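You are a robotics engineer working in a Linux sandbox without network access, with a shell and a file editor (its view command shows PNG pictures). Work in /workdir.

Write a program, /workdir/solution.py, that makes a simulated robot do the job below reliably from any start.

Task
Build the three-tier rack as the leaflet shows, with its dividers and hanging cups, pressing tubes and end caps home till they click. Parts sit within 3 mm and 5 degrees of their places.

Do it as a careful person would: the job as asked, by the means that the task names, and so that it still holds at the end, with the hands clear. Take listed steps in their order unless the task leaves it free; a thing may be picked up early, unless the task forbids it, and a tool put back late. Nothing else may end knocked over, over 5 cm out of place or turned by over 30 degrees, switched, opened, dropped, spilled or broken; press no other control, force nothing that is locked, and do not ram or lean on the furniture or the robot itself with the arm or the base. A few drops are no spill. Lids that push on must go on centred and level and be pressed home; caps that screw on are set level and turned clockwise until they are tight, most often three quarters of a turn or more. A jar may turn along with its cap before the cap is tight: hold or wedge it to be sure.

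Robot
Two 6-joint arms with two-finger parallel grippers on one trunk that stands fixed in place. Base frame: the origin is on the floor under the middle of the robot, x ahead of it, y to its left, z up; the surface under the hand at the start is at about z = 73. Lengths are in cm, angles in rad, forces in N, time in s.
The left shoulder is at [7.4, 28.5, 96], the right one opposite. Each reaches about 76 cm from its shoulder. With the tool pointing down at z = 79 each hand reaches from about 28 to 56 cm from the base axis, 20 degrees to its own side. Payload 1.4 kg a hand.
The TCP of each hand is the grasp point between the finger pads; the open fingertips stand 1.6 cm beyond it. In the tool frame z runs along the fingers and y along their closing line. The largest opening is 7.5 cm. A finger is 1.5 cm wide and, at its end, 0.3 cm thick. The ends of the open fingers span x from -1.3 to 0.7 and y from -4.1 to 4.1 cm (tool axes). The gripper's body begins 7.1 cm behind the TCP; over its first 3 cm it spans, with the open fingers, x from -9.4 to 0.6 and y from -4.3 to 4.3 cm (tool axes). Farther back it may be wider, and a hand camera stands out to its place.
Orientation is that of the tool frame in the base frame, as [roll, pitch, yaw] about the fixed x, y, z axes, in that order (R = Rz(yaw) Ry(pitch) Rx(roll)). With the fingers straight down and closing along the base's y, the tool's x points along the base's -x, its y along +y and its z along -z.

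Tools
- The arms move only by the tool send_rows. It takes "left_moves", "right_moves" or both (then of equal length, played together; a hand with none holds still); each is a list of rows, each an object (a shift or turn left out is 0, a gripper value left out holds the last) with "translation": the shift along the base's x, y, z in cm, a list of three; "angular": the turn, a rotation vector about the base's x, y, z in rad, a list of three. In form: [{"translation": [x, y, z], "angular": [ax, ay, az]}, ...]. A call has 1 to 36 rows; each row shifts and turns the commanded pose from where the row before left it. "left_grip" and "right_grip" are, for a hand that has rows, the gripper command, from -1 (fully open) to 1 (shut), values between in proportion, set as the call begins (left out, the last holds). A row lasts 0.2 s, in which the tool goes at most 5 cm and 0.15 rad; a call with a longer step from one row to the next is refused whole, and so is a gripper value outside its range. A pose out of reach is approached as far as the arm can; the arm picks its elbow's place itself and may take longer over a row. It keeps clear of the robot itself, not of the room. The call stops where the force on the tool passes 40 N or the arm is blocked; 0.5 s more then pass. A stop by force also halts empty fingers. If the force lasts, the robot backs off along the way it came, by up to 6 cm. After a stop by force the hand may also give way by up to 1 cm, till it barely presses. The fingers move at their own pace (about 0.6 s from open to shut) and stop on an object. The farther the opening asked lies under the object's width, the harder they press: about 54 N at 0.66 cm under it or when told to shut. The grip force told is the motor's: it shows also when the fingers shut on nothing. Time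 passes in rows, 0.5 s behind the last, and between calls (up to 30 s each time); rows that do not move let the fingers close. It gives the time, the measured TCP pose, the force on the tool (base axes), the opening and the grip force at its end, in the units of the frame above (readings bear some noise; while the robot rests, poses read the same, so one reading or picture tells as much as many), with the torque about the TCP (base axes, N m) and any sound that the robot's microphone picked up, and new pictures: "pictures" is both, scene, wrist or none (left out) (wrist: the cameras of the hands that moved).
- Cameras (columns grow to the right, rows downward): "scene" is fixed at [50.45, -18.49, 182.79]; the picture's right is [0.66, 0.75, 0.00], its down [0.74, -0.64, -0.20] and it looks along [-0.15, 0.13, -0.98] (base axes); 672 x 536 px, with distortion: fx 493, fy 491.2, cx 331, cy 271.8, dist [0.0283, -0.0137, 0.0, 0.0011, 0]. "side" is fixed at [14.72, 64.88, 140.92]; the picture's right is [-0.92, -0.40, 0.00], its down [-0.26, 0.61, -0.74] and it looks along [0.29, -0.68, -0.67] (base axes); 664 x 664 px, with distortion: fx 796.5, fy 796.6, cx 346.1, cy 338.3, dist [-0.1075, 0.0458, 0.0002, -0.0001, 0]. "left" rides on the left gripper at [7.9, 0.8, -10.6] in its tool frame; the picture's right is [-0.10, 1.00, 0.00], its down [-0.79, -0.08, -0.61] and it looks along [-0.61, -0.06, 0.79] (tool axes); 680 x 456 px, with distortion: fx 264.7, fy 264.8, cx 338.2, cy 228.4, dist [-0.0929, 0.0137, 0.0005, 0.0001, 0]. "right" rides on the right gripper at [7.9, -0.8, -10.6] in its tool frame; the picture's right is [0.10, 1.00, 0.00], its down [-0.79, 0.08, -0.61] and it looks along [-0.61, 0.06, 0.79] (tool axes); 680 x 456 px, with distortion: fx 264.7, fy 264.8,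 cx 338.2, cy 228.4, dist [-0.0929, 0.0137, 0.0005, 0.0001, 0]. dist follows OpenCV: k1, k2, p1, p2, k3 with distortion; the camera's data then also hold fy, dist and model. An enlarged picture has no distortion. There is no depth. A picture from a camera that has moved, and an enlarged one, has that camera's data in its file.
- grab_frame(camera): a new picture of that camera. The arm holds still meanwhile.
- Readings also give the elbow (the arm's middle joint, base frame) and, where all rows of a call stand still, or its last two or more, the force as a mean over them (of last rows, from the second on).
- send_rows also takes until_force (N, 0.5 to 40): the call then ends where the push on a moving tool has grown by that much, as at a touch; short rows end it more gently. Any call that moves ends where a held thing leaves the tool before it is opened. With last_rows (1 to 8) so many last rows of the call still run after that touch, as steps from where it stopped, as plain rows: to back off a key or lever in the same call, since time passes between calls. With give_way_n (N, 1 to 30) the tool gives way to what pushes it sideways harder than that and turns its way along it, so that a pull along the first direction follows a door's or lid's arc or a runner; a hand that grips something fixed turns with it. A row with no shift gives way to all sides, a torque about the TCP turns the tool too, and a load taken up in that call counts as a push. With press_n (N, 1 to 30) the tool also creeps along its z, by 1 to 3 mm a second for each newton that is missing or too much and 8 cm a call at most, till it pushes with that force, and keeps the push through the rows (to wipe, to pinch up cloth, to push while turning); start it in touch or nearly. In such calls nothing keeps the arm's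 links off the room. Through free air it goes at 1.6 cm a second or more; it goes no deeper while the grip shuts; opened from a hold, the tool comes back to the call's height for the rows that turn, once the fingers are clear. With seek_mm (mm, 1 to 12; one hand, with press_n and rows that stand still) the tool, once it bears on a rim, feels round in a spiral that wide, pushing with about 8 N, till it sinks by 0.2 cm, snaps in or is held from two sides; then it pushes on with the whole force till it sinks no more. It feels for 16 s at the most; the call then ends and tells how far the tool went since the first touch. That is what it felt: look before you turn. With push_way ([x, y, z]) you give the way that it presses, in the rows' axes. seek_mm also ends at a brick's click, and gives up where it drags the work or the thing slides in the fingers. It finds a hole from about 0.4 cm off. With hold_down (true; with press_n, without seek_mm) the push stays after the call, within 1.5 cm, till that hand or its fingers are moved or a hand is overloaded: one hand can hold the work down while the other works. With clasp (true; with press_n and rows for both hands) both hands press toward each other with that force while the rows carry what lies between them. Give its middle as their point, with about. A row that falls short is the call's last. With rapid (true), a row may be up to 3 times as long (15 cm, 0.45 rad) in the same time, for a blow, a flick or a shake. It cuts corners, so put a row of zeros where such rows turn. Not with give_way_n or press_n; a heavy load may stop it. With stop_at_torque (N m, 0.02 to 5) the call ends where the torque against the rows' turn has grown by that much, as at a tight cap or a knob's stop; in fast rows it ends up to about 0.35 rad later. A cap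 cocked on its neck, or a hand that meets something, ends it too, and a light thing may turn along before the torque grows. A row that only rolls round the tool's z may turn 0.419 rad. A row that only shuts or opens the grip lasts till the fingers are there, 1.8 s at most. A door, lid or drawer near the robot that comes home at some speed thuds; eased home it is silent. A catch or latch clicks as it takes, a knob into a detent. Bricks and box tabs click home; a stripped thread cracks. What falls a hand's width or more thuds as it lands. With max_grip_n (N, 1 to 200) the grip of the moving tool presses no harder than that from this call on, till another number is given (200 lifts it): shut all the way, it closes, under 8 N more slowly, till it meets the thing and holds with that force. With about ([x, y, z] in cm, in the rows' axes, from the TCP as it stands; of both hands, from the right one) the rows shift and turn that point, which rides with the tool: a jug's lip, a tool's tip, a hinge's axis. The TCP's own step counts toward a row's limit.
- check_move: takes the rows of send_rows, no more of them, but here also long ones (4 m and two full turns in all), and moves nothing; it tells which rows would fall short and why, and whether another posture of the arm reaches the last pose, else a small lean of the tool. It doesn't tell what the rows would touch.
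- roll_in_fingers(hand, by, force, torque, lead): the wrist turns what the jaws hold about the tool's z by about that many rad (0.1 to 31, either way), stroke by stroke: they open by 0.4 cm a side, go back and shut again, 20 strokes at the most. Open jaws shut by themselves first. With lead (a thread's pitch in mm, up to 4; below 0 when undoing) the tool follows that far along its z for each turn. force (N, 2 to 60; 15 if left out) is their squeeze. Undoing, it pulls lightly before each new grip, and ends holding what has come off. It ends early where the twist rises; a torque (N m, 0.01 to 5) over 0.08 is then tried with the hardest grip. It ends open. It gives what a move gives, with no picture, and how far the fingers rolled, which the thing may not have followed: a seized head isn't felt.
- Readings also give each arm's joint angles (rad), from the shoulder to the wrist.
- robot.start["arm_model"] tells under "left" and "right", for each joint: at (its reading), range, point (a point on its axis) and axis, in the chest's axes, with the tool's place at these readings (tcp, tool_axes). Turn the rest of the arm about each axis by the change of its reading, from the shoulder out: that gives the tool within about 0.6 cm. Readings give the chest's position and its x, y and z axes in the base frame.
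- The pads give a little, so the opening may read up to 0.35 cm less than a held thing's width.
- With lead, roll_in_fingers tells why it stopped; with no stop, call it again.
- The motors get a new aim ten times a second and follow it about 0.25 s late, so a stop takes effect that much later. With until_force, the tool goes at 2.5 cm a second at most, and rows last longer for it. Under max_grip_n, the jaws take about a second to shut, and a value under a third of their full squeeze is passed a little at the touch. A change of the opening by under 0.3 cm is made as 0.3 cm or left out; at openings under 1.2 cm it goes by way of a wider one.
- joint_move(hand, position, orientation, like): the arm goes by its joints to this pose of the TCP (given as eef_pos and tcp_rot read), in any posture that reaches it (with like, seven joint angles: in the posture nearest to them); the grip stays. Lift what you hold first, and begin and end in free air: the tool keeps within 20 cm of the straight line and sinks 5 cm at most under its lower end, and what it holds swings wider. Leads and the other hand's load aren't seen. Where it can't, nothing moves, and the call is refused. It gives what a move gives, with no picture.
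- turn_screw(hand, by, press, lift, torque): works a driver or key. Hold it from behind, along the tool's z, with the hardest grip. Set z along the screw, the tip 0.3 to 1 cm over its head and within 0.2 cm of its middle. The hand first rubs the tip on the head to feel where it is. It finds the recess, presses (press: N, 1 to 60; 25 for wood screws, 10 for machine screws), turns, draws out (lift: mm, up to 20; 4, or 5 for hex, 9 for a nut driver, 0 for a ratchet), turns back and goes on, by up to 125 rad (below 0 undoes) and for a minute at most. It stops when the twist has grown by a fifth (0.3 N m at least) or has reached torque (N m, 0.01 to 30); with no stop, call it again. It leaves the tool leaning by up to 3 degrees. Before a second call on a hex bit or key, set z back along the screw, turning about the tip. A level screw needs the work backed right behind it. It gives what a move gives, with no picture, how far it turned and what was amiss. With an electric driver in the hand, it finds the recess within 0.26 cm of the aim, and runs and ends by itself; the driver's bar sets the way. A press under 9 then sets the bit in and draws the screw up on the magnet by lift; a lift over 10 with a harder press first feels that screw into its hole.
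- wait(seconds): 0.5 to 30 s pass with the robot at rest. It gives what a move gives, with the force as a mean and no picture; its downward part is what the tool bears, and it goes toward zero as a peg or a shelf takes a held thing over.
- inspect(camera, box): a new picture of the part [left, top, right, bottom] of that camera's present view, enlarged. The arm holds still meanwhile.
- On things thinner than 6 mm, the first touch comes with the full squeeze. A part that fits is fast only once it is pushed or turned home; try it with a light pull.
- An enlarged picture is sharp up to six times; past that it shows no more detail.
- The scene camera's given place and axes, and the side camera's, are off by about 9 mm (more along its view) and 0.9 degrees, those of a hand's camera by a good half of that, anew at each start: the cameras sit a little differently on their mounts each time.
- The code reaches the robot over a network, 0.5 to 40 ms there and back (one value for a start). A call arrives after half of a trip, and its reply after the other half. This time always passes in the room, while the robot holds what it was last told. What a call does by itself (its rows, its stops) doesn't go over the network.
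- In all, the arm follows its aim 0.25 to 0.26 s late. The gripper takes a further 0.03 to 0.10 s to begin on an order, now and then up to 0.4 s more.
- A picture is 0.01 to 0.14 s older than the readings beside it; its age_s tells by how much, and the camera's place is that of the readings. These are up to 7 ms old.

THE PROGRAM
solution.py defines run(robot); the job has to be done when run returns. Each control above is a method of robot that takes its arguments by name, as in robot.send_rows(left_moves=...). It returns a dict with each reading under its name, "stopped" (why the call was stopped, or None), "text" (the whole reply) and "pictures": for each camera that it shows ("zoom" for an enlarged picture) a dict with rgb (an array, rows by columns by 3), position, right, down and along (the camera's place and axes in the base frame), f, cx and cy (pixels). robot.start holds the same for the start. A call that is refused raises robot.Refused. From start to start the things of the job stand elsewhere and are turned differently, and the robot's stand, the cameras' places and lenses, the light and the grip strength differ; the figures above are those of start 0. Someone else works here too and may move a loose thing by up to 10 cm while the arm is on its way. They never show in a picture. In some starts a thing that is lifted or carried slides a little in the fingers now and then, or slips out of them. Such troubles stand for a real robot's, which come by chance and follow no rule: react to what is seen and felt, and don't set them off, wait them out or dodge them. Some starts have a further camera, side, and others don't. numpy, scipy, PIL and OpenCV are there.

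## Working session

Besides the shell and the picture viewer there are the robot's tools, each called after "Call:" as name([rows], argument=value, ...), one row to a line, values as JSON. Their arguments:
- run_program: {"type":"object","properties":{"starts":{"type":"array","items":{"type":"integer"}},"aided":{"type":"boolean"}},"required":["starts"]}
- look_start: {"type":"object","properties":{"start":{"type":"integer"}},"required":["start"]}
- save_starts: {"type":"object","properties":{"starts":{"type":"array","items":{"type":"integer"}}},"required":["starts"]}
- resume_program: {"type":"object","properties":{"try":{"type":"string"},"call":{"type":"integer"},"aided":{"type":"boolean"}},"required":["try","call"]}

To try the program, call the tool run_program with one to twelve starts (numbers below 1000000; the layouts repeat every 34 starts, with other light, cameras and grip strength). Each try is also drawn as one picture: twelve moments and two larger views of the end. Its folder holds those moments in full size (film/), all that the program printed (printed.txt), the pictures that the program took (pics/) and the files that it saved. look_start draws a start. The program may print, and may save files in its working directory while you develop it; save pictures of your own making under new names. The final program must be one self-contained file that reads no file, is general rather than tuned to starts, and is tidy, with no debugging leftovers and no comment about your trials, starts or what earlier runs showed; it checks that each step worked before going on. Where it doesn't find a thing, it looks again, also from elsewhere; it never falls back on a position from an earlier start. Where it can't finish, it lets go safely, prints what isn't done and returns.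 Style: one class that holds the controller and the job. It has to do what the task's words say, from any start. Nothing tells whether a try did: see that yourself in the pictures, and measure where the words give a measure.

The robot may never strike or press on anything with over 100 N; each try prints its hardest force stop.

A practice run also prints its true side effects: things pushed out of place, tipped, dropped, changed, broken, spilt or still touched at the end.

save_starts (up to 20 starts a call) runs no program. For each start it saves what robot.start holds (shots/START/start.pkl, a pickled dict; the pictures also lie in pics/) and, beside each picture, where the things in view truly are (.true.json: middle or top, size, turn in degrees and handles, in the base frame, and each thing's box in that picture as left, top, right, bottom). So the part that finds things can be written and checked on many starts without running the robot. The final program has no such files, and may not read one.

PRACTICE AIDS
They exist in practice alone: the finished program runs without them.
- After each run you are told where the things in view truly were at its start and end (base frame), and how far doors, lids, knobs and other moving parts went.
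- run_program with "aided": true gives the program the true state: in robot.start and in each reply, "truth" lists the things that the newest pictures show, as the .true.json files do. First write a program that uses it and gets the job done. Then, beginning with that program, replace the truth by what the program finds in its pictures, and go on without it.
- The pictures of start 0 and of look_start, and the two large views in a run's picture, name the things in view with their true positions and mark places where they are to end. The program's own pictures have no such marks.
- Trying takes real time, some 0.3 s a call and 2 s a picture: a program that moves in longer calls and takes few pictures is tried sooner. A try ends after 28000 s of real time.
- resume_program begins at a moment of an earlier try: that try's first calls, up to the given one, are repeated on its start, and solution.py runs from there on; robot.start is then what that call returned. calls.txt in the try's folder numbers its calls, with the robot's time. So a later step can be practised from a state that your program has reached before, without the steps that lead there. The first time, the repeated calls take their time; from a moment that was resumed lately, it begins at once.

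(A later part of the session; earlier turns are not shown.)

```bash
cd /workdir && cat dev/src/c_arm.py dev/src/d_parts.py
```

```text
# ---------------------------------------------------------------- arms

JOINTS = [0, 1, 3, 4, 5, 6]


def screw(point, axis):
    S = np.zeros((4, 4))
    S[:3] = np.c_[np.cross(np.eye(3), axis), np.cross(point, axis)]
    return S


def links(screws, q):
    """How far each of the six links has moved at joint angles q."""
    T, moved = np.eye(4), []
    for S, angle in zip(screws, np.moveaxis(q, -1, 0)):
        angle = angle[..., None, None]
        T = T @ (np.eye(4) + np.sin(angle) * S + (1 - np.cos(angle)) * S @ S)
        moved.append(T)
    return moved


def arm_model(start, name):
    """The joints and the tool of an arm, with all joints at zero."""
    model, chest = start["arm_model"][name], np.array(start["chest position"])
    at, limits, points, axes = (np.array(model[k])[JOINTS] for k in ("at", "range", "point", "axis"))
    back = links(map(screw, points + chest, unit(axes)), -at)
    points = np.array([apply(T, p) for T, p in zip(back, points + chest)])
    axes = np.round([T[:3, :3] @ a for T, a in zip(back, axes)])
    home = back[-1] @ frame(model["tool_axes"], model["tcp"] + chest)
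    home[:3, :3] = home[:3, :3].round()
    screws = list(map(screw, points, axes))
    points[4, 0] = points[5, 0]
    return Record(name=name, side=-axes[0, 2], limits=limits, points=points, home=home, screws=screws)


def forward(arm, q):
    return links(arm.screws, q)[-1] @ arm.home


def inverse(arm, T):
    """Joint angles for tool poses T; out of reach, the elbow comes out straight."""
    move, s = T @ inv(arm.home), arm.side
    wrist = move[..., :3, :3] @ arm.points[4] + move[..., :3, 3] - arm.points[0]
    yaw = np.arctan2(wrist[..., 1], wrist[..., 0])
    M = Rotation.from_rotvec(-yaw[..., None] * UP).as_matrix() @ move[..., :3, :3]
    pitch = np.arctan2(-s * M[..., 0, 1], -s * M[..., 2, 1])
    shoulder, upper, fore, last = np.diff(arm.points[:5], axis=0) @ (1j, 0, 1)
    span = wrist[..., 2] + 1j * norm(wrist[..., :2], axis=-1) - shoulder - last * np.exp(1j * pitch)
    cosine = (abs(span) ** 2 - abs(upper) ** 2 - abs(fore) ** 2) / abs(2 * upper * fore)
    elbow = np.arccos(cosine.clip(-1, 1)) - np.angle(fore / upper)
    lean = np.angle(span / (upper + fore * np.exp(1j * elbow)))
    return np.stack([-s * yaw, lean, elbow, np.angle(np.exp(1j * (pitch - lean - elbow))),
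                     np.arccos(M[..., 1, 1].clip(-1, 1)),
                     np.arctan2(-s * M[..., 1, 0], s * M[..., 1, 2])], -1)


def joint_rates(arm, q):
    """The tool's twist about the base's origin per unit of each joint angle."""
    S = [T @ S @ inv(T) for T, S in zip(links(arm.screws, q), arm.screws)]
    return np.array(S)[:, (0, 1, 2, 2, 0, 1), (3, 3, 3, 1, 2, 0)].T


def strain(arm, q):
    """Grows as joints near their limits or the elbow straightens; 1 or more is out of reach."""
    low, high = arm.limits.T + [(0, 0, 0.45, 0, 0.25, 0), (0, 0, 0, 0, -0.25, 0)]
    return np.clip(1.2 - np.minimum(q - low, high - q) / 0.35, 0, None).max(-1) ** 2


def limb_shapes(arm):
    """Upper arm, forearm and wrist link, with all joints at zero."""
    ball = corners((-3.4, -4, -3.4), (3.4, 4, 3.4))
    shoulder, elbow, pitch, wrist = arm.points[1:5, None] + ball
    bodies = (shoulder, elbow), (elbow, pitch), (pitch, wrist - (5.5, 0, 0), wrist)
    return [shape([], np.vstack(body)) for body in bodies]


def clearance(points, obstacles, reach=3.0):
    """How far, up to reach, each point keeps off the (pose, shape) obstacles."""
    flat = points.reshape(-1, 3)
    x, y, z = flat.T.copy()
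    room = np.full(len(flat), reach)
    for T, body in obstacles:
        box = apply(T, body.box)
        low, high = box.min(0) - reach, box.max(0) + reach
        i = np.flatnonzero((x > low[0]) & (x < high[0]) & (y > low[1]) & (y < high[1])
                           & (z > low[2]) & (z < high[2]))
        local = apply(inv(T), flat[i]).T
        for s in body.solids if len(i) else ():
            d = abs(local - s.centre[:, None]) - s.half[:, None]
            room[i] = np.minimum(room[i], norm(np.maximum(d, 0), axis=0) + np.minimum(d.max(0), 0))
    return room.reshape(points.shape[:-1])


# ---------------------------------------------------------------- the kit

HOOKS = [pose((x, 7.2, TRAY_HEIGHT - 4.62), np.pi * UP) for x in (-4, 4)]


def grasps(places, yaws, tilts, width, deep=0.3, cost=0.0, turn=(0, 0, 0)):
    """(tool pose, width, cost) for each place, which lies deep beyond the TCP."""
    return [(pose(place, np.multiply(turn, DEG)) @ downward(yaw * DEG, tilt * DEG) @ pose((0, 0, -deep)),
             width, cost + ((tilt - 15) / 60) ** 2) for place, yaw, tilt in product(places, yaws, tilts)]


def kind(body, turns, holds, way, force, rest=np.eye(4)):
    """A kind of part.

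    turns are the poses in which it looks the same, and holds its grasps. It
    goes into its seat through the poses of way, and clicks at less than force
    if that is not zero. By itself it lies on the mat as rest has it.
    """
    points, opening = hand_skin(1)
    holds = [(tool, width, cost) for tool, width, cost in holds
             if clearance(apply(tool, points + opening * (width + 1.2)), [(np.eye(4), body)]).min() > 0.3]
    tools, widths, costs = map(np.array, zip(*holds))
    return dict(shape=body, skin=skin(body.points, 1.0), turns=np.array(turns), way=way, force=force,
                rest=rest,
                grasps=Record(tools=tools, widths=widths, costs=costs))


def spins(count):
    return [pose(turn=UP * 2 * np.pi * k / count) for k in range(count)]


def raised(*heights):
    return [pose(height * UP) for height in heights]


def on_side(radius, middle):
    return pose((-middle, 0, radius), (0, np.pi / 2, 0))


def tray_kind(ribs):
    tilts = range(-20, 51, 10)
    holds = grasps([(7.875, 0, 2.7)], (90, -90), tilts, 0.25)
    if len(ribs) == 2:
        holds += grasps([(-0.5, 5.375, 2.7)], [0], tilts, 0.25) + grasps([(0.5, 5.375, 2.7)], [180], tilts, 0.25)
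    return kind(tray_shape(), spins(2), holds, raised(1.9, 0.2), 0)


def tube_kind(length):
    holds = grasps([(0, 0, length - 2)], [0], range(-60, 91, 10), 1.6)
    holds += grasps([(0, 0, length - 2), (0, 0, length / 2)], [0], range(-90, 91, 10), 1.6, 1.05, 1.0)
    return kind(tube_shape(length), spins(24), holds, raised(2.1, 0.6), 32, on_side(0.8, length / 2))


def cap_kind():
    holds = []
    for tilt in range(-50, 91, 10):
        low = 0.6 * np.cos(tilt * DEG) + 0.6 * abs(np.sin(tilt * DEG))
        holds += grasps([(0, 0, 0.3 + low)], [0], [tilt], 2.1, 1.0)
    return kind(cap_shape(), spins(24), holds, raised(1.8, 0.4), 32, on_side(1.05, 0.6))


def divider_kind():
    """It has little play, so one corner goes in first and feels for the wall."""
    holds = grasps([(0, 0, 3)], [90], range(-30, 61, 10), 0.4)
    holds += grasps([(0, -2.5, 3)], [90], range(20, 61, 10), 0.4, cost=0.5)
    way = [pose((0, -y, z), (tilt * DEG, 0, 0)) @ pose((0, 5.15, 0)) for y, z, tilt in
           ((5.0, 3.8, 8), (5.0, 2.0, 8), (5.5, 2.0, 8), (5.5, 1.9, 0), (5.25, 0.2, 0))]
    return kind(slab_shape(0.2, 5.15, 4, 0.03), spins(2), holds, way, 0, on_side(0.2, 2))


def cup_kind():
    tilts = range(-30, 61, 10)
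    holds = grasps([(0, -0.3, 3.5)], (90, -90), tilts, 5.0)
    holds += grasps([(-0.6, -1.575, 4.0)], [0], tilts, 0.25, cost=0.5)
    holds += grasps([(0.6, -1.575, 4.0)], [180], tilts, 0.25, cost=0.5)
    way = [pose(place) for place in ((0, -1.2, 2.3), (0, 0.25, 2.3), (0, 0.25, 0.7), (0, 0.1, 0.1))]
    return kind(cup_shape(), spins(1), holds, way, 0)


def holder_kind(a, height, floor, turn, carries):
    slots = [pose((0, y, floor), turn * UP) for y in (-6.9, -2.3, 2.3, 6.9)]
    return dict(shape=slab_shape(a, 9.2, height), turns=spins(2), rest=np.eye(4), slots=slots, carries=carries)


def kit():
    """Each kind of part with its number and its tint, in the order in which to look for them."""
    return {"green tray": (1, "green", tray_kind([0])), "pink tray": (1, "pink", tray_kind([0])),
            "cream tray": (1, "cream", tray_kind((-2.7, 2.7))),
            "divider holder": (1, "yellow", holder_kind(2.5, 1.6, 0.6, np.pi / 2, ["divider"])),
            "holder": (3, "wood", holder_kind(2.2, 1.8, 1.8, 0, ["white tube", "blue tube", "cap"])),
            "cup": (2, "purple", cup_kind()), "divider": (4, "yellow", divider_kind()),
            "blue tube": (4, "blue", tube_kind(7.5)), "white tube": (4, "cream", tube_kind(10)),
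            "cap": (4, "cream", cap_kind())}
```

```bash
cd /workdir && cat dev/src/e_core.py dev/src/f_find.py
```

```text
# ---------------------------------------------------------------- the controller and the job

REACH = np.array([45, 45, 35, 25, 20, 14])
STIFFNESS = np.array([8000, 8000, 8000, 1000, 1000, 1000])
STILL = {"translation": [0, 0, 0]}
OPEN, PLAY, BACK, LIFT = 7.5, 2.0, 6.0, 4.0
RESTING = 0.2, 0.2, 0.01, 0.002, 0.002, 0.02
SHIFTED = 0.8, 0.8, 0.1, 0.01, 0.01, 0.1
SLIPPED = 0.4, 0.3, 0.4, 0.04, 0.08, 0.04
SEATED = 0.02, 0.02, 0.02, 0.005, 0.005, 0.005


class RackBuilder:
    """Trouble in a step is raised as RuntimeError; the step is then tried anew."""

    def __init__(self, robot):
        self.robot, self.reading, self.clicked = robot, robot.start, False
        self.rng = np.random.default_rng(0)
        self.nodes, self.cov = [], np.zeros((0, 0))
        self.kit, self.parts = kit(), []
        self.missing = [self.node(np.eye(4), np.zeros(6), name=name, tint=tint, done=False, **fields)
                        for name, (count, tint, fields) in self.kit.items() for _ in range(count)]
        self.fences = [(np.eye(4), shape([], corners((-15, -44, 76), (15, 44, 90))))]
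        self.table = self.node(pose(TABLE * UP), np.zeros(6), name="mat", shape=shape(
            [loft(block(*MAT, -0.3, 0)[1:], 1.0)], corners((-200, -200, -20), (200, 200, 0))))
        self.arms = [self.new_arm(name) for name in ("left", "right")]
        scene = robot.start["pictures"]["scene"]
        self.scene = self.node(camera_pose(scene), (0.6, 0.6, 1.2, 0.012, 0.012, 0.012),
                               name="scene", view=lens(scene))

    def new_arm(self, name):
        arm = self.node(np.eye(4), np.zeros(6), **vars(arm_model(self.robot.start, name)))
        arm.q = arm.aim = self.joints(arm)
        arm.sag = np.zeros(6)
        arm.bias, arm.bias_slot = np.zeros(6), self.grow((0.015, 0.015, 0.015, 0.03, 0.05, 0.05))
        picture = self.robot.start["pictures"][name]
        arm.mount = inv(forward(arm, arm.q)) @ camera_pose(picture)
        arm.eye = self.node(arm.mount, (0.3, 0.3, 0.6, 0.006, 0.006, 0.006), arm, name=name, view=lens(picture))
        arm.width, arm.load = self.reading[name + "_width"], None
        arm.limbs = limb_shapes(arm)
        arm.skins = [skin(limb.points, 4) for limb in arm.limbs]
        return arm

    def other(self, arm):
        return self.arms[arm is self.arms[0]]

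    # ------------------------------------------------------------ the estimate

    def grow(self, spread):
        """Adds six states to the filter."""
        n = len(self.cov)
        self.cov = np.pad(self.cov, (0, 6))
        self.cov[n:, n:] = np.diag(np.square(spread))
        return slice(n, n + 6)

    def node(self, local, spread, parent=None, **fields):
        """An uncertain pose, local to a parent; its states are a twist in its own axes."""
        self.nodes.append(Record(local=local, parent=parent, slot=self.grow(spread), bias=None, **fields))
        return self.nodes[-1]

    def where(self, node):
        if node is None:
            return np.eye(4)
        base = self.where(node.parent) if node.bias is None else forward(node, node.q + node.bias)
        return base @ node.local

    def rates(self, node):
        """A node's twist in the base frame per unit of each state."""
        if node is None:
            return np.zeros((6, len(self.cov)))
        J = self.rates(node.parent)
        J[:, node.slot] = adjoint(self.where(node))
        if node.bias is not None:
            J[:, node.bias_slot] = joint_rates(node, node.q + node.bias)
        return J

    def relative(self, node, other):
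        """A node's pose in another's axes, and its twist there per unit of each state."""
        T = self.where(node)
        return inv(self.where(other)) @ T, adjoint(inv(T)) @ (self.rates(node) - self.rates(other))

    def update(self, H, info, pull, floor):
        """Takes in what is known of the twist H @ states, and trusts it no finer than floor."""
        gain = self.cov @ H.T @ inv(np.eye(6) + info @ (H @ self.cov @ H.T + floor))
        step = gain @ pull
        self.cov -= gain @ info @ H @ self.cov
        self.cov = (self.cov + self.cov.T) / 2
        for node in self.nodes:
            node.local = node.local @ pose(*step[node.slot].reshape(2, 3))
        for arm in self.arms:
            arm.bias = arm.bias + step[arm.bias_slot]

    def doubt(self, node, spread):
        """A covariance from spreads along the tool's axes, or the base's about the node's middle."""
        T, arm = self.where(node), node.parent or node
        axes = pose(apply(T, node.shape.centre)) if arm.bias is None else self.where(arm)
        A = adjoint(inv(T) @ axes) * spread
        return A @ A.T

    def loosen(self, node, spread, keep=1.0):
        self.cov[node.slot] *= keep
        self.cov[:, node.slot] *= keep
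        self.cov[node.slot, node.slot] += self.doubt(node, spread)

    def attach(self, node, parent):
        """From now on the node rides with this parent."""
        node.local, H = self.relative(node, parent)
        node.parent = parent
        F = np.eye(len(self.cov))
        F[node.slot] = H
        self.cov = F @ self.cov @ F.T

    def put(self, node, parent, local, spread):
        """Forgets the node's past and starts from a new pose."""
        node.parent, node.local = parent, local
        self.loosen(node, spread, keep=0)

    def follow(self, arm, q):
        """Takes new joint readings; the farther the arm has gone, the less its last small error holds."""
        way = norm(REACH * (q - arm.q))
        if way > 0.01:
            keep = 0.97 * np.exp(-way / 40)
            arm.q, arm.local = q, pose(*keep * twist(arm.local).reshape(2, 3))
            spread = np.sqrt(1 - keep ** 2) * np.repeat((0.15, 0.005), 3)
            self.loosen(arm, spread, keep)

    # ------------------------------------------------------------ looking

    def robot_shapes(self, arm, q=None):
        """The (pose, shape) pairs of an arm, with its hand last."""
        q = arm.q + arm.bias if q is None else q
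        hand = forward(arm, q) @ arm.local, hand_shape(round(arm.width, 1), arm.side)
        return list(zip(links(arm.screws, q)[1:4], arm.limbs)) + [hand]

    def blockers(self, eye, but=None):
        """What may hide things from a camera, as (pose in its axes, solids)."""
        things = [(self.where(part), part.shape.solids) for part in self.parts if part is not but]
        things.append((self.fences[0][0], self.fences[0][1].solids))
        for arm in self.arms:
            shapes = [(T, body.solids) for T, body in self.robot_shapes(arm)]
            things += [(shapes[-1][0], shapes[-1][1][:-2])] if arm.eye is eye else shapes
        back = inv(self.where(eye))
        return [(back @ T, solids) for T, solids in things]

    def picture(self, eye, points=None):
        """A new picture, enlarged to show the points; None if they are out of view."""
        if points is None:
            reply = self.robot.grab_frame(camera=eye.name)
        else:
            X, size = apply(inv(self.where(eye)), points), eye.view.size
            u = project(eye.view, X[X[:, 2] > 2]).clip(0, size)
            if len(u) == 0 or np.ptp(u, axis=0).min() < 2:
                return None
            least = max(1 / 6, 0.028 * eye.view.f[0] / X[:, 2].mean())
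            half = size / 2 * min(max(*np.ptp(u, axis=0) / size, least), 1)
            middle = np.clip((u.min(0) + u.max(0)) / 2, half, size - half)
            reply = self.robot.inspect(camera=eye.name, box=np.r_[middle - half, middle + half].astype(int).tolist())
        picture, = reply["pictures"].values()
        if eye.parent is not None:
            self.follow(eye.parent, inverse(eye.parent, camera_pose(picture) @ inv(eye.parent.mount)))
        return Record(eye=eye, **vars(lens(picture)))

    def fit(self, view, part, spread=0):
        """Fits a part to a picture with some more doubt, without changing the estimate."""
        prior, H = self.relative(part, view.eye)
        floor = np.diag(np.repeat((0.012, 0.0012), 3) ** 2)
        others = self.blockers(view.eye, part)
        fit = fit_shape(view, prior, H @ self.cov @ H.T + floor + self.doubt(part, spread), part.shape.edges,
                        self.where(part)[2, :3], lambda T: [(T, part.shape.solids)] + others)
        return fit and Record(H=H, floor=floor, **vars(fit))

    def refine(self, view, part):
        """Updates the estimate if the part shows about where it should, and tells whether it did."""
        fit = self.fit(view, part)
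        if fit is None:
            return False
        if fit.quality < 0.8 or fit.surprise > 4:
            spread = SHIFTED if part.parent is self.table else SLIPPED
            wide = self.fit(view, part, spread)
            if wide and wide.quality > max(fit.quality + (0.08 if fit.surprise < 4 else -0.02), 0.6):
                self.loosen(part, spread)
                fit = wide
        if fit.quality < 0.55 or fit.surprise > 7:
            return False
        self.update(fit.H, fit.info, fit.pull, fit.floor)
        return True

    def look(self, eye, *parts, margin=1.5):
        """One picture of the parts; tells of each whether it showed."""
        points = np.vstack([apply(self.where(part), part.shape.box) for part in parts])
        view = self.picture(eye, (points[:, None] + corners([-margin] * 3, [margin] * 3)).reshape(-1, 3))
        return [view is not None and self.refine(view, part) for part in parts]

    def see_fingers(self, arm, view):
        """Finds how a hand's camera sits from the fingers' outline."""
        prior, H = self.relative(arm, arm.eye)
        floor = np.diag(np.repeat((0.05, 0.01), 3) ** 2)
        fit = fit_shape(view, prior, H @ self.cov @ H.T, finger_edges(arm.width), np.zeros(3), lambda T: [])
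        if fit is None or fit.quality < 0.7:
            return False
        self.update(H, fit.info, fit.pull, floor)
        return True

    # ------------------------------------------------------------ planning

    def obstacles(self, arm, but=None, other=True):
        """What an arm has to keep off, as (pose, shape) pairs."""
        things = [(self.where(part), part.shape) for part in self.parts + [self.table]
                  if part.parent is not arm and part is not but]
        return things + self.fences + (self.robot_shapes(self.other(arm)) if other else [])

    def bulk(self, arm):
        """Points on the hand and on its load, in tool axes."""
        points, opening = hand_skin(arm.side)
        load = [apply(arm.load.local, arm.load.skin)] if arm.load else []
        return np.vstack([points + opening * arm.width] + load)

    def room(self, arm, q, hand, obstacles, margin=0.0):
        """The clearance of an arm at each of the true joint angles q.

        With margin, a point loses that share of its distance from the fingertips.
        """
        moved = links(arm.screws, q)
        upper = arm.skins[0][arm.skins[0][:, 2] > arm.points[1, 2] + 8]
        tools = moved[5] @ arm.home
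        points = [carried(T, p) for T, p in zip(moved[1:4], [upper] + arm.skins[1:])]
        points = np.concatenate(points + [carried(tools, hand)], 1)
        room = clearance(points, obstacles)
        if margin:
            room -= margin * np.clip(norm(points - tools[:, None, :3, 3], axis=-1) - 2.5, 0, 15)
        return room.min(1)

    def route(self, arm, goal):
        """Joint angles between which straight moves lead clear of everything to the goal."""
        hand, obstacles = self.bulk(arm), self.obstacles(arm)
        ends = np.array([arm.q + arm.bias, goal])
        T = forward(arm, ends)
        near = [shifted(E, way * d) for E in T for d in (2, 5, 9, 14)
                for way in (UP, -E[:3, 2], UP - E[:3, 2], (-1, 0, 0.3) * np.ones(3))]
        spots = np.r_[ends, inverse(arm, np.array(near))]
        for count in (20, 80, 250):
            mix = ends[0] + self.rng.uniform(0, 1, (count, 1)) * (goal - ends[0])
            high = forward(arm, mix + self.rng.normal(size=mix.shape) * (0.1 + count / 400))
            high[:, :3, 3] += self.rng.uniform((-8, 0, 0), (0, 0, 14), (count, 3))
            spots = np.r_[spots, inverse(arm, high)]
            room = self.room(arm, spots, hand, obstacles)
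            keep = (np.arange(len(spots)) < 2) | ((strain(arm, spots) < 1) & (room > 1.2))
            spots, room = spots[keep], room[keep]
            way = norm(REACH * (spots[:, None] - spots), axis=-1)
            cost, free = way + 10 + 4 * (6 - room[:, None] - room), np.zeros(way.shape, bool)
            for _ in range(100 + count):
                before = dijkstra(cost, indices=1, return_predecessors=True)[1]
                path = [0]
                while path[-1] > 1 or len(path) == 1:
                    path.append(before[path[-1]])
                if path[-1] < 0:
                    break
                for a, b in zip(path, path[1:]):
                    if not free[a, b]:
                        t = np.linspace(0, 1, int(way[a, b] / 2.5) + 3)[1:-1]
                        need = np.minimum(room[a] + 0.1 * t * way[a, b], room[b] + 0.1 * (1 - t) * way[a, b])
                        q = spots[a] + t[:, None] * (spots[b] - spots[a])
                        free[a, b] = (self.room(arm, q, hand, obstacles) > np.minimum(need - 0.4, 2.3)).all()
                    if not free[a, b]:
                        cost[a, b] = cost[b, a] = np.inf
                        break
                else:
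                    return spots[path[1:]]
        raise RuntimeError(f"the {arm.name} arm finds no free way")

    # ------------------------------------------------------------ moving

    def joints(self, arm):
        return np.array(self.reading[arm.name + "_joint angles"])[JOINTS]

    def take_reading(self, reading):
        self.reading = reading
        self.clicked |= any(sound in str(reading.get("heard")) for sound in ("snap", "click"))
        for arm in self.arms:
            arm.width = reading[arm.name + "_width"]
            if abs(self.joints(arm) - arm.q).max() > 0.004:
                self.follow(arm, self.joints(arm))

    def send(self, arm, aims, rest=0, **options):
        """Commands a run of joint angles as rows."""
        T = forward(arm, np.vstack([arm.aim, aims]))
        rows = [{"translation": shift.tolist(), "angular": turn.tolist()}
                for shift, turn in map(gap, T, T[1:])] + [STILL] * rest
        for k in range(0, len(rows), 36):
            self.take_reading(self.robot.send_rows(**{arm.name + "_moves": rows[k:k + 36]}, **options))
            self.follow(arm, self.joints(arm))
            if self.reading["stopped"]:
                arm.aim = arm.q
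                raise RuntimeError(f"the {arm.name} arm was stopped: {self.reading['stopped']}")
        arm.aim = np.array(aims[-1])

    def legs(self, arm, path, speed=1.0):
        """Rows of joint angles through the path, easing in and out of each leg."""
        aims = []
        for a, b in zip([arm.aim, *path], path):
            T = forward(arm, np.linspace(a, b, 21))
            steps = norm(list(map(gap, T, T[1:])), axis=-1).max(0) * 20
            count = int(max(steps / (4.5, 0.135)) * np.pi / 2 / speed) + 2
            aims.append(a + (1 - np.cos(np.linspace(0, np.pi, count + 1)[1:, None])) / 2 * (b - a))
        return np.vstack(aims)

    def aim_for(self, arm, T):
        """The joint readings at which the tool truly has pose T."""
        return inverse(arm, T @ inv(arm.local)) - arm.bias

    def travel(self, arm, T):
        """Goes round everything to the tool pose T; an idle arm in the way makes room."""
        q, other = inverse(arm, T), self.other(arm)
        if other.load is None and self.room(arm, q[None], self.bulk(arm), self.robot_shapes(other))[0] < 2.9:
            self.park(other)
        try:
            path = self.route(arm, q)
        except RuntimeError:
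            if other.load is not None or not self.park(other):
                raise
            path = self.route(arm, q)
        arm.sag = np.zeros(6)
        self.send(arm, self.legs(arm, path - arm.bias), rest=1)
        if arm.load:
            self.loosen(arm.load, (0.1, 0.03, 0.1, 0.005, 0.02, 0.005))

    def park(self, arm):
        """Takes an arm aside; tells whether it had to move."""
        q = inverse(arm, shifted(downward(1.15 * arm.side, 0.35), (20, 60 * arm.side, 102)))
        if abs(q - arm.bias - arm.q).max() < 0.1:
            return False
        self.send(arm, self.legs(arm, self.route(arm, q) - arm.bias), rest=1)
        return True

    def glide(self, arm, *poses, pace=1.0):
        """Goes straight through tool poses; tells how far the tool ends from the last."""
        path = [forward(arm, arm.aim - arm.sag + arm.bias) @ arm.local]
        for T in poses:
            start, (shift, turn) = path[-1], gap(path[-1], T)
            count = int(max(norm(shift), 15 * norm(turn)) / pace) + 1
            path += [shifted(pose(turn=turn * t) @ shifted(start, -start[:3, 3]), start[:3, 3] + shift * t)
                     for t in np.linspace(0, 1, count + 1)[1:]]
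        aims = self.aim_for(arm, np.array(path[1:]))
        if strain(arm, aims + arm.bias).max() > 1.35:
            raise RuntimeError(f"the {arm.name} arm does not reach that far")
        self.send(arm, aims + arm.sag, rest=1)
        return gap(poses[-1], self.where(arm))[0]

    def withdraw(self, arm):
        """Lifts a load clear, or opens the fingers a little and draws them back."""
        arm.sag = np.zeros(6)
        if arm.load:
            self.glide(arm, shifted(self.where(arm), LIFT * UP))
        else:
            self.grip(arm, arm.width + PLAY)
            self.glide(arm, self.where(arm) @ pose((0, 0, -BACK)))

    def trim(self, arm):
        """From now on, aims beyond the goal by what the joints now fall short."""
        arm.sag = np.clip(arm.aim - arm.q, -0.03, 0.03)

    def push(self, arm, T, point, force):
        """Strains the soft joints so that the tool, held at pose T, exerts a force at a point."""
        q = self.aim_for(arm, T)
        torque = joint_rates(arm, q + arm.bias).T @ np.r_[force, np.cross(point, force)]
        self.send(arm, self.legs(arm, [q + torque / STIFFNESS], 0.7), rest=1)

    def grip(self, arm, width):
        self.send(arm, [arm.aim], **{arm.name + "_grip": 1 - min(width, OPEN) / 3.75})

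    # ------------------------------------------------------------ finding things

    def from_above(self, view, image, points):
        """An image's values at points of the base frame, and zero where they are out of view."""
        X = apply(inv(self.where(view.eye)), points)
        u = project(view, X)
        return sample(image, u) * ((u > 0) & (u < view.size) & (abs(X[..., :2]) < 1.5 * X[..., 2:])).all(-1)

    def find_mat(self):
        """Finds the grey mat on the wood, and fences off the leaflet behind it and the basket beside it."""
        view = self.picture(self.scene)
        grey = np.exp(-(tints(view)[..., :2] ** 2).sum(-1) / 0.04)
        grid, guesses = raster(45, 75, step=0.5), []
        for yaw in np.arange(-15, 16, 3) * DEG:
            points = apply(pose((45, 0, TABLE), yaw * UP), grid)
            seen = self.from_above(view, grey, points)
            inner, outer = (cv2.boxFilter(seen, -1, (int(4 * MAT[1]) + k, int(4 * MAT[0]) + k), normalize=False,
                                          borderType=cv2.BORDER_CONSTANT) for k in (0, 8))
            score = 4 * inner - 3 * outer
            guesses.append((score.max(), pose(points.reshape(-1, 3)[score.argmax()], yaw * UP)))
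        self.put(self.table, None, max(guesses, key=lambda guess: guess[0])[1], (2, 2, 0.2, 0, 0, 0.03))
        self.refine(view, self.table)

    def overview(self, eye):
        """A whole picture, with the mat's grey in it and the pixels that known things take up."""
        view = self.picture(eye)
        view.taken = cv2.dilate(silhouette(view, self.blockers(eye)).astype(np.uint8), None) > 0
        points = apply(self.where(self.table), raster(*MAT, step=1))
        free = self.from_above(view, np.float32(~view.taken), points) > 0.5
        if free.sum() > 100:
            seen = sample(tints(view), project(view, apply(inv(self.where(eye)), points)))[free]
            eye.grey = np.median(seen[norm(seen[:, :2], axis=1) <= np.median(norm(seen[:, :2], axis=1))], 0)
        return view

    def sightings(self, view, part, rest):
        """The likeliest places for a part, from patches of its colour that nothing known explains."""
        taken = view.taken | silhouette(view, self.blockers(view.eye))
        rim = -1.5 if part.tint == "wood" else 5
        points = apply(self.where(self.table), raster(*np.add(MAT, rim), apply(rest, part.shape.centre)[2]))
        seen = self.from_above(view, likeness(view, part.tint) * ~taken, points)
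        size = np.sqrt(np.sort(np.ptp(part.shape.box, axis=0))[1:].prod()) / 0.4
        near, far = (cv2.GaussianBlur(seen, (0, 0), k * size, borderType=cv2.BORDER_CONSTANT) for k in (0.35, 0.9))
        score = near - far
        peaks = (score > 0.05) & (score == cv2.dilate(score, np.ones((int(size),) * 2)))
        return points[peaks][np.argsort(-score[peaks])[:6]]

    def cover(self, view, part, T):
        """How many more pixels of its colour than of others a part covers at pose T, and out of how many."""
        odds = likeness(view, part.tint)[silhouette(view, [(T, part.shape.solids)])]
        return (2 * odds - 1).sum(), max(len(odds), 1)

    def locate(self, part, root, rest, eye, spot):
        """Looks for a part near a spot, turned any way; root is what stands on the mat and carries it."""
        radius = norm(np.ptp(part.shape.box, axis=0)) / 2
        view = self.picture(eye, spot + corners([-radius - 1.5] * 2 + [-2], [radius + 1.5] * 2 + [2]))
        if view is None:
            return False
        back, mat = inv(self.where(eye)), self.where(self.table)
        offsets = radius * raster(0.4, 0.4, step=0.05).reshape(-1, 3)
        shrink = int(np.clip(0.035 * radius * view.f[0] / apply(back, spot)[2], 2, 8))
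        guesses = []
        for yaw in np.arange(0, 180 if len(part.turns) == 2 else 360, 10) * DEG:
            T = pose(turn=yaw * UP) @ mat @ rest
            T = shifted(T, (spot - apply(T, part.shape.centre)) * (1, 1, 0))
            line = outline(view, back @ T, part.shape.edges, T[2, :3], [(back @ T, part.shape.solids)])
            pick = slice(None, None, len(line.points) // 150 + 1)
            if len(line.points) > 25:
                scores = edge_score(view, shrink, apply(back, apply(T, line.points[pick]) + offsets[:, None]), line, pick)
                guesses.append((scores.max(), yaw, shifted(T, offsets[scores.argmax()])))
        fits, carry = [], inv(self.where(part)) @ self.where(root)
        for _, yaw, T in sorted(guesses, key=lambda guess: -guess[0]):
            if len(fits) < 4 and all(np.cos(yaw - other[1]) < 0.95 for other in fits):
                self.put(root, self.table, inv(mat) @ T @ carry, (0.4, 0.4, 0.02, 0.004, 0.004, 0.1))
                fit = self.fit(view, part)
                fits.append((fit, yaw, root.local, self.cover(view, part, fit.T) if fit else (0, 1)))
        area = max([1] + [cover[1] for *_, cover in fits])
        fits = [(fit.quality + cover[0] / area, fit, local, cover[0] / cover[1]) for fit, _, local, cover in fits if fit]
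        if not fits:
            return False
        _, fit, local, share = max(fits, key=lambda entry: entry[0])
        self.note("locate", part.name, spot, fit.quality, share, [round(f[0], 2) for f in fits])
        if fit.quality < 0.5 or share < -0.2:
            return False
        self.put(root, self.table, local, (0.4, 0.4, 0.02, 0.004, 0.004, 0.1))
        self.update(fit.H, fit.info, fit.pull, fit.floor)
        return True

    def unpack(self, holder, eye):
        """Finds which kind of part a holder carries, and in which of its places."""
        view = self.picture(eye, apply(self.where(holder), corners((-6, -10, 0), (6, 10, 13))))
        T, kinds = self.relative(holder, eye)[0], []
        for name in holder.carries:
            parts = [part for part in self.missing if part.name == name]
            covers = np.array([self.cover(view, part, T @ slot) for part, slot in zip(parts[:1] * 4, holder.slots)])
            kinds.append((covers[:, 0].clip(0).sum() if parts else 0, parts, covers))
        self.note("unpack", holder.name, [(k[1][0].name, np.round(k[2][:, 0] / k[2][:, 1], 2).tolist(), int(k[0])) for k in kinds if k[1]])
        _, parts, covers = max(kinds, key=lambda entry: entry[0])
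        for slot, (surplus, area) in zip(holder.slots, covers):
            if parts and surplus > -0.3 * area:
                self.put(parts[0], holder, slot, (0.05, 0.05, 0.02, 0.005, 0.005, 0.005))
                self.found(parts.pop(0))

    def found(self, part):
        self.missing = [other for other in self.missing if other is not part]
        self.parts.append(part)

    def lose(self, part):
        self.parts = [other for other in self.parts if other is not part]
        self.missing.append(part)

    def search(self, eye):
        """Looks for all missing parts with one camera."""
        view = self.overview(eye)
        for name in self.kit:
            for part in [part for part in self.missing if part.name == name and part in self.missing]:
                for spot in self.sightings(view, part, part.rest):
                    if self.locate(part, part, part.rest, eye, spot):
                        self.found(part)
                        if name.endswith("holder"):
                            self.unpack(part, eye)
                        break
                else:
                    break
```

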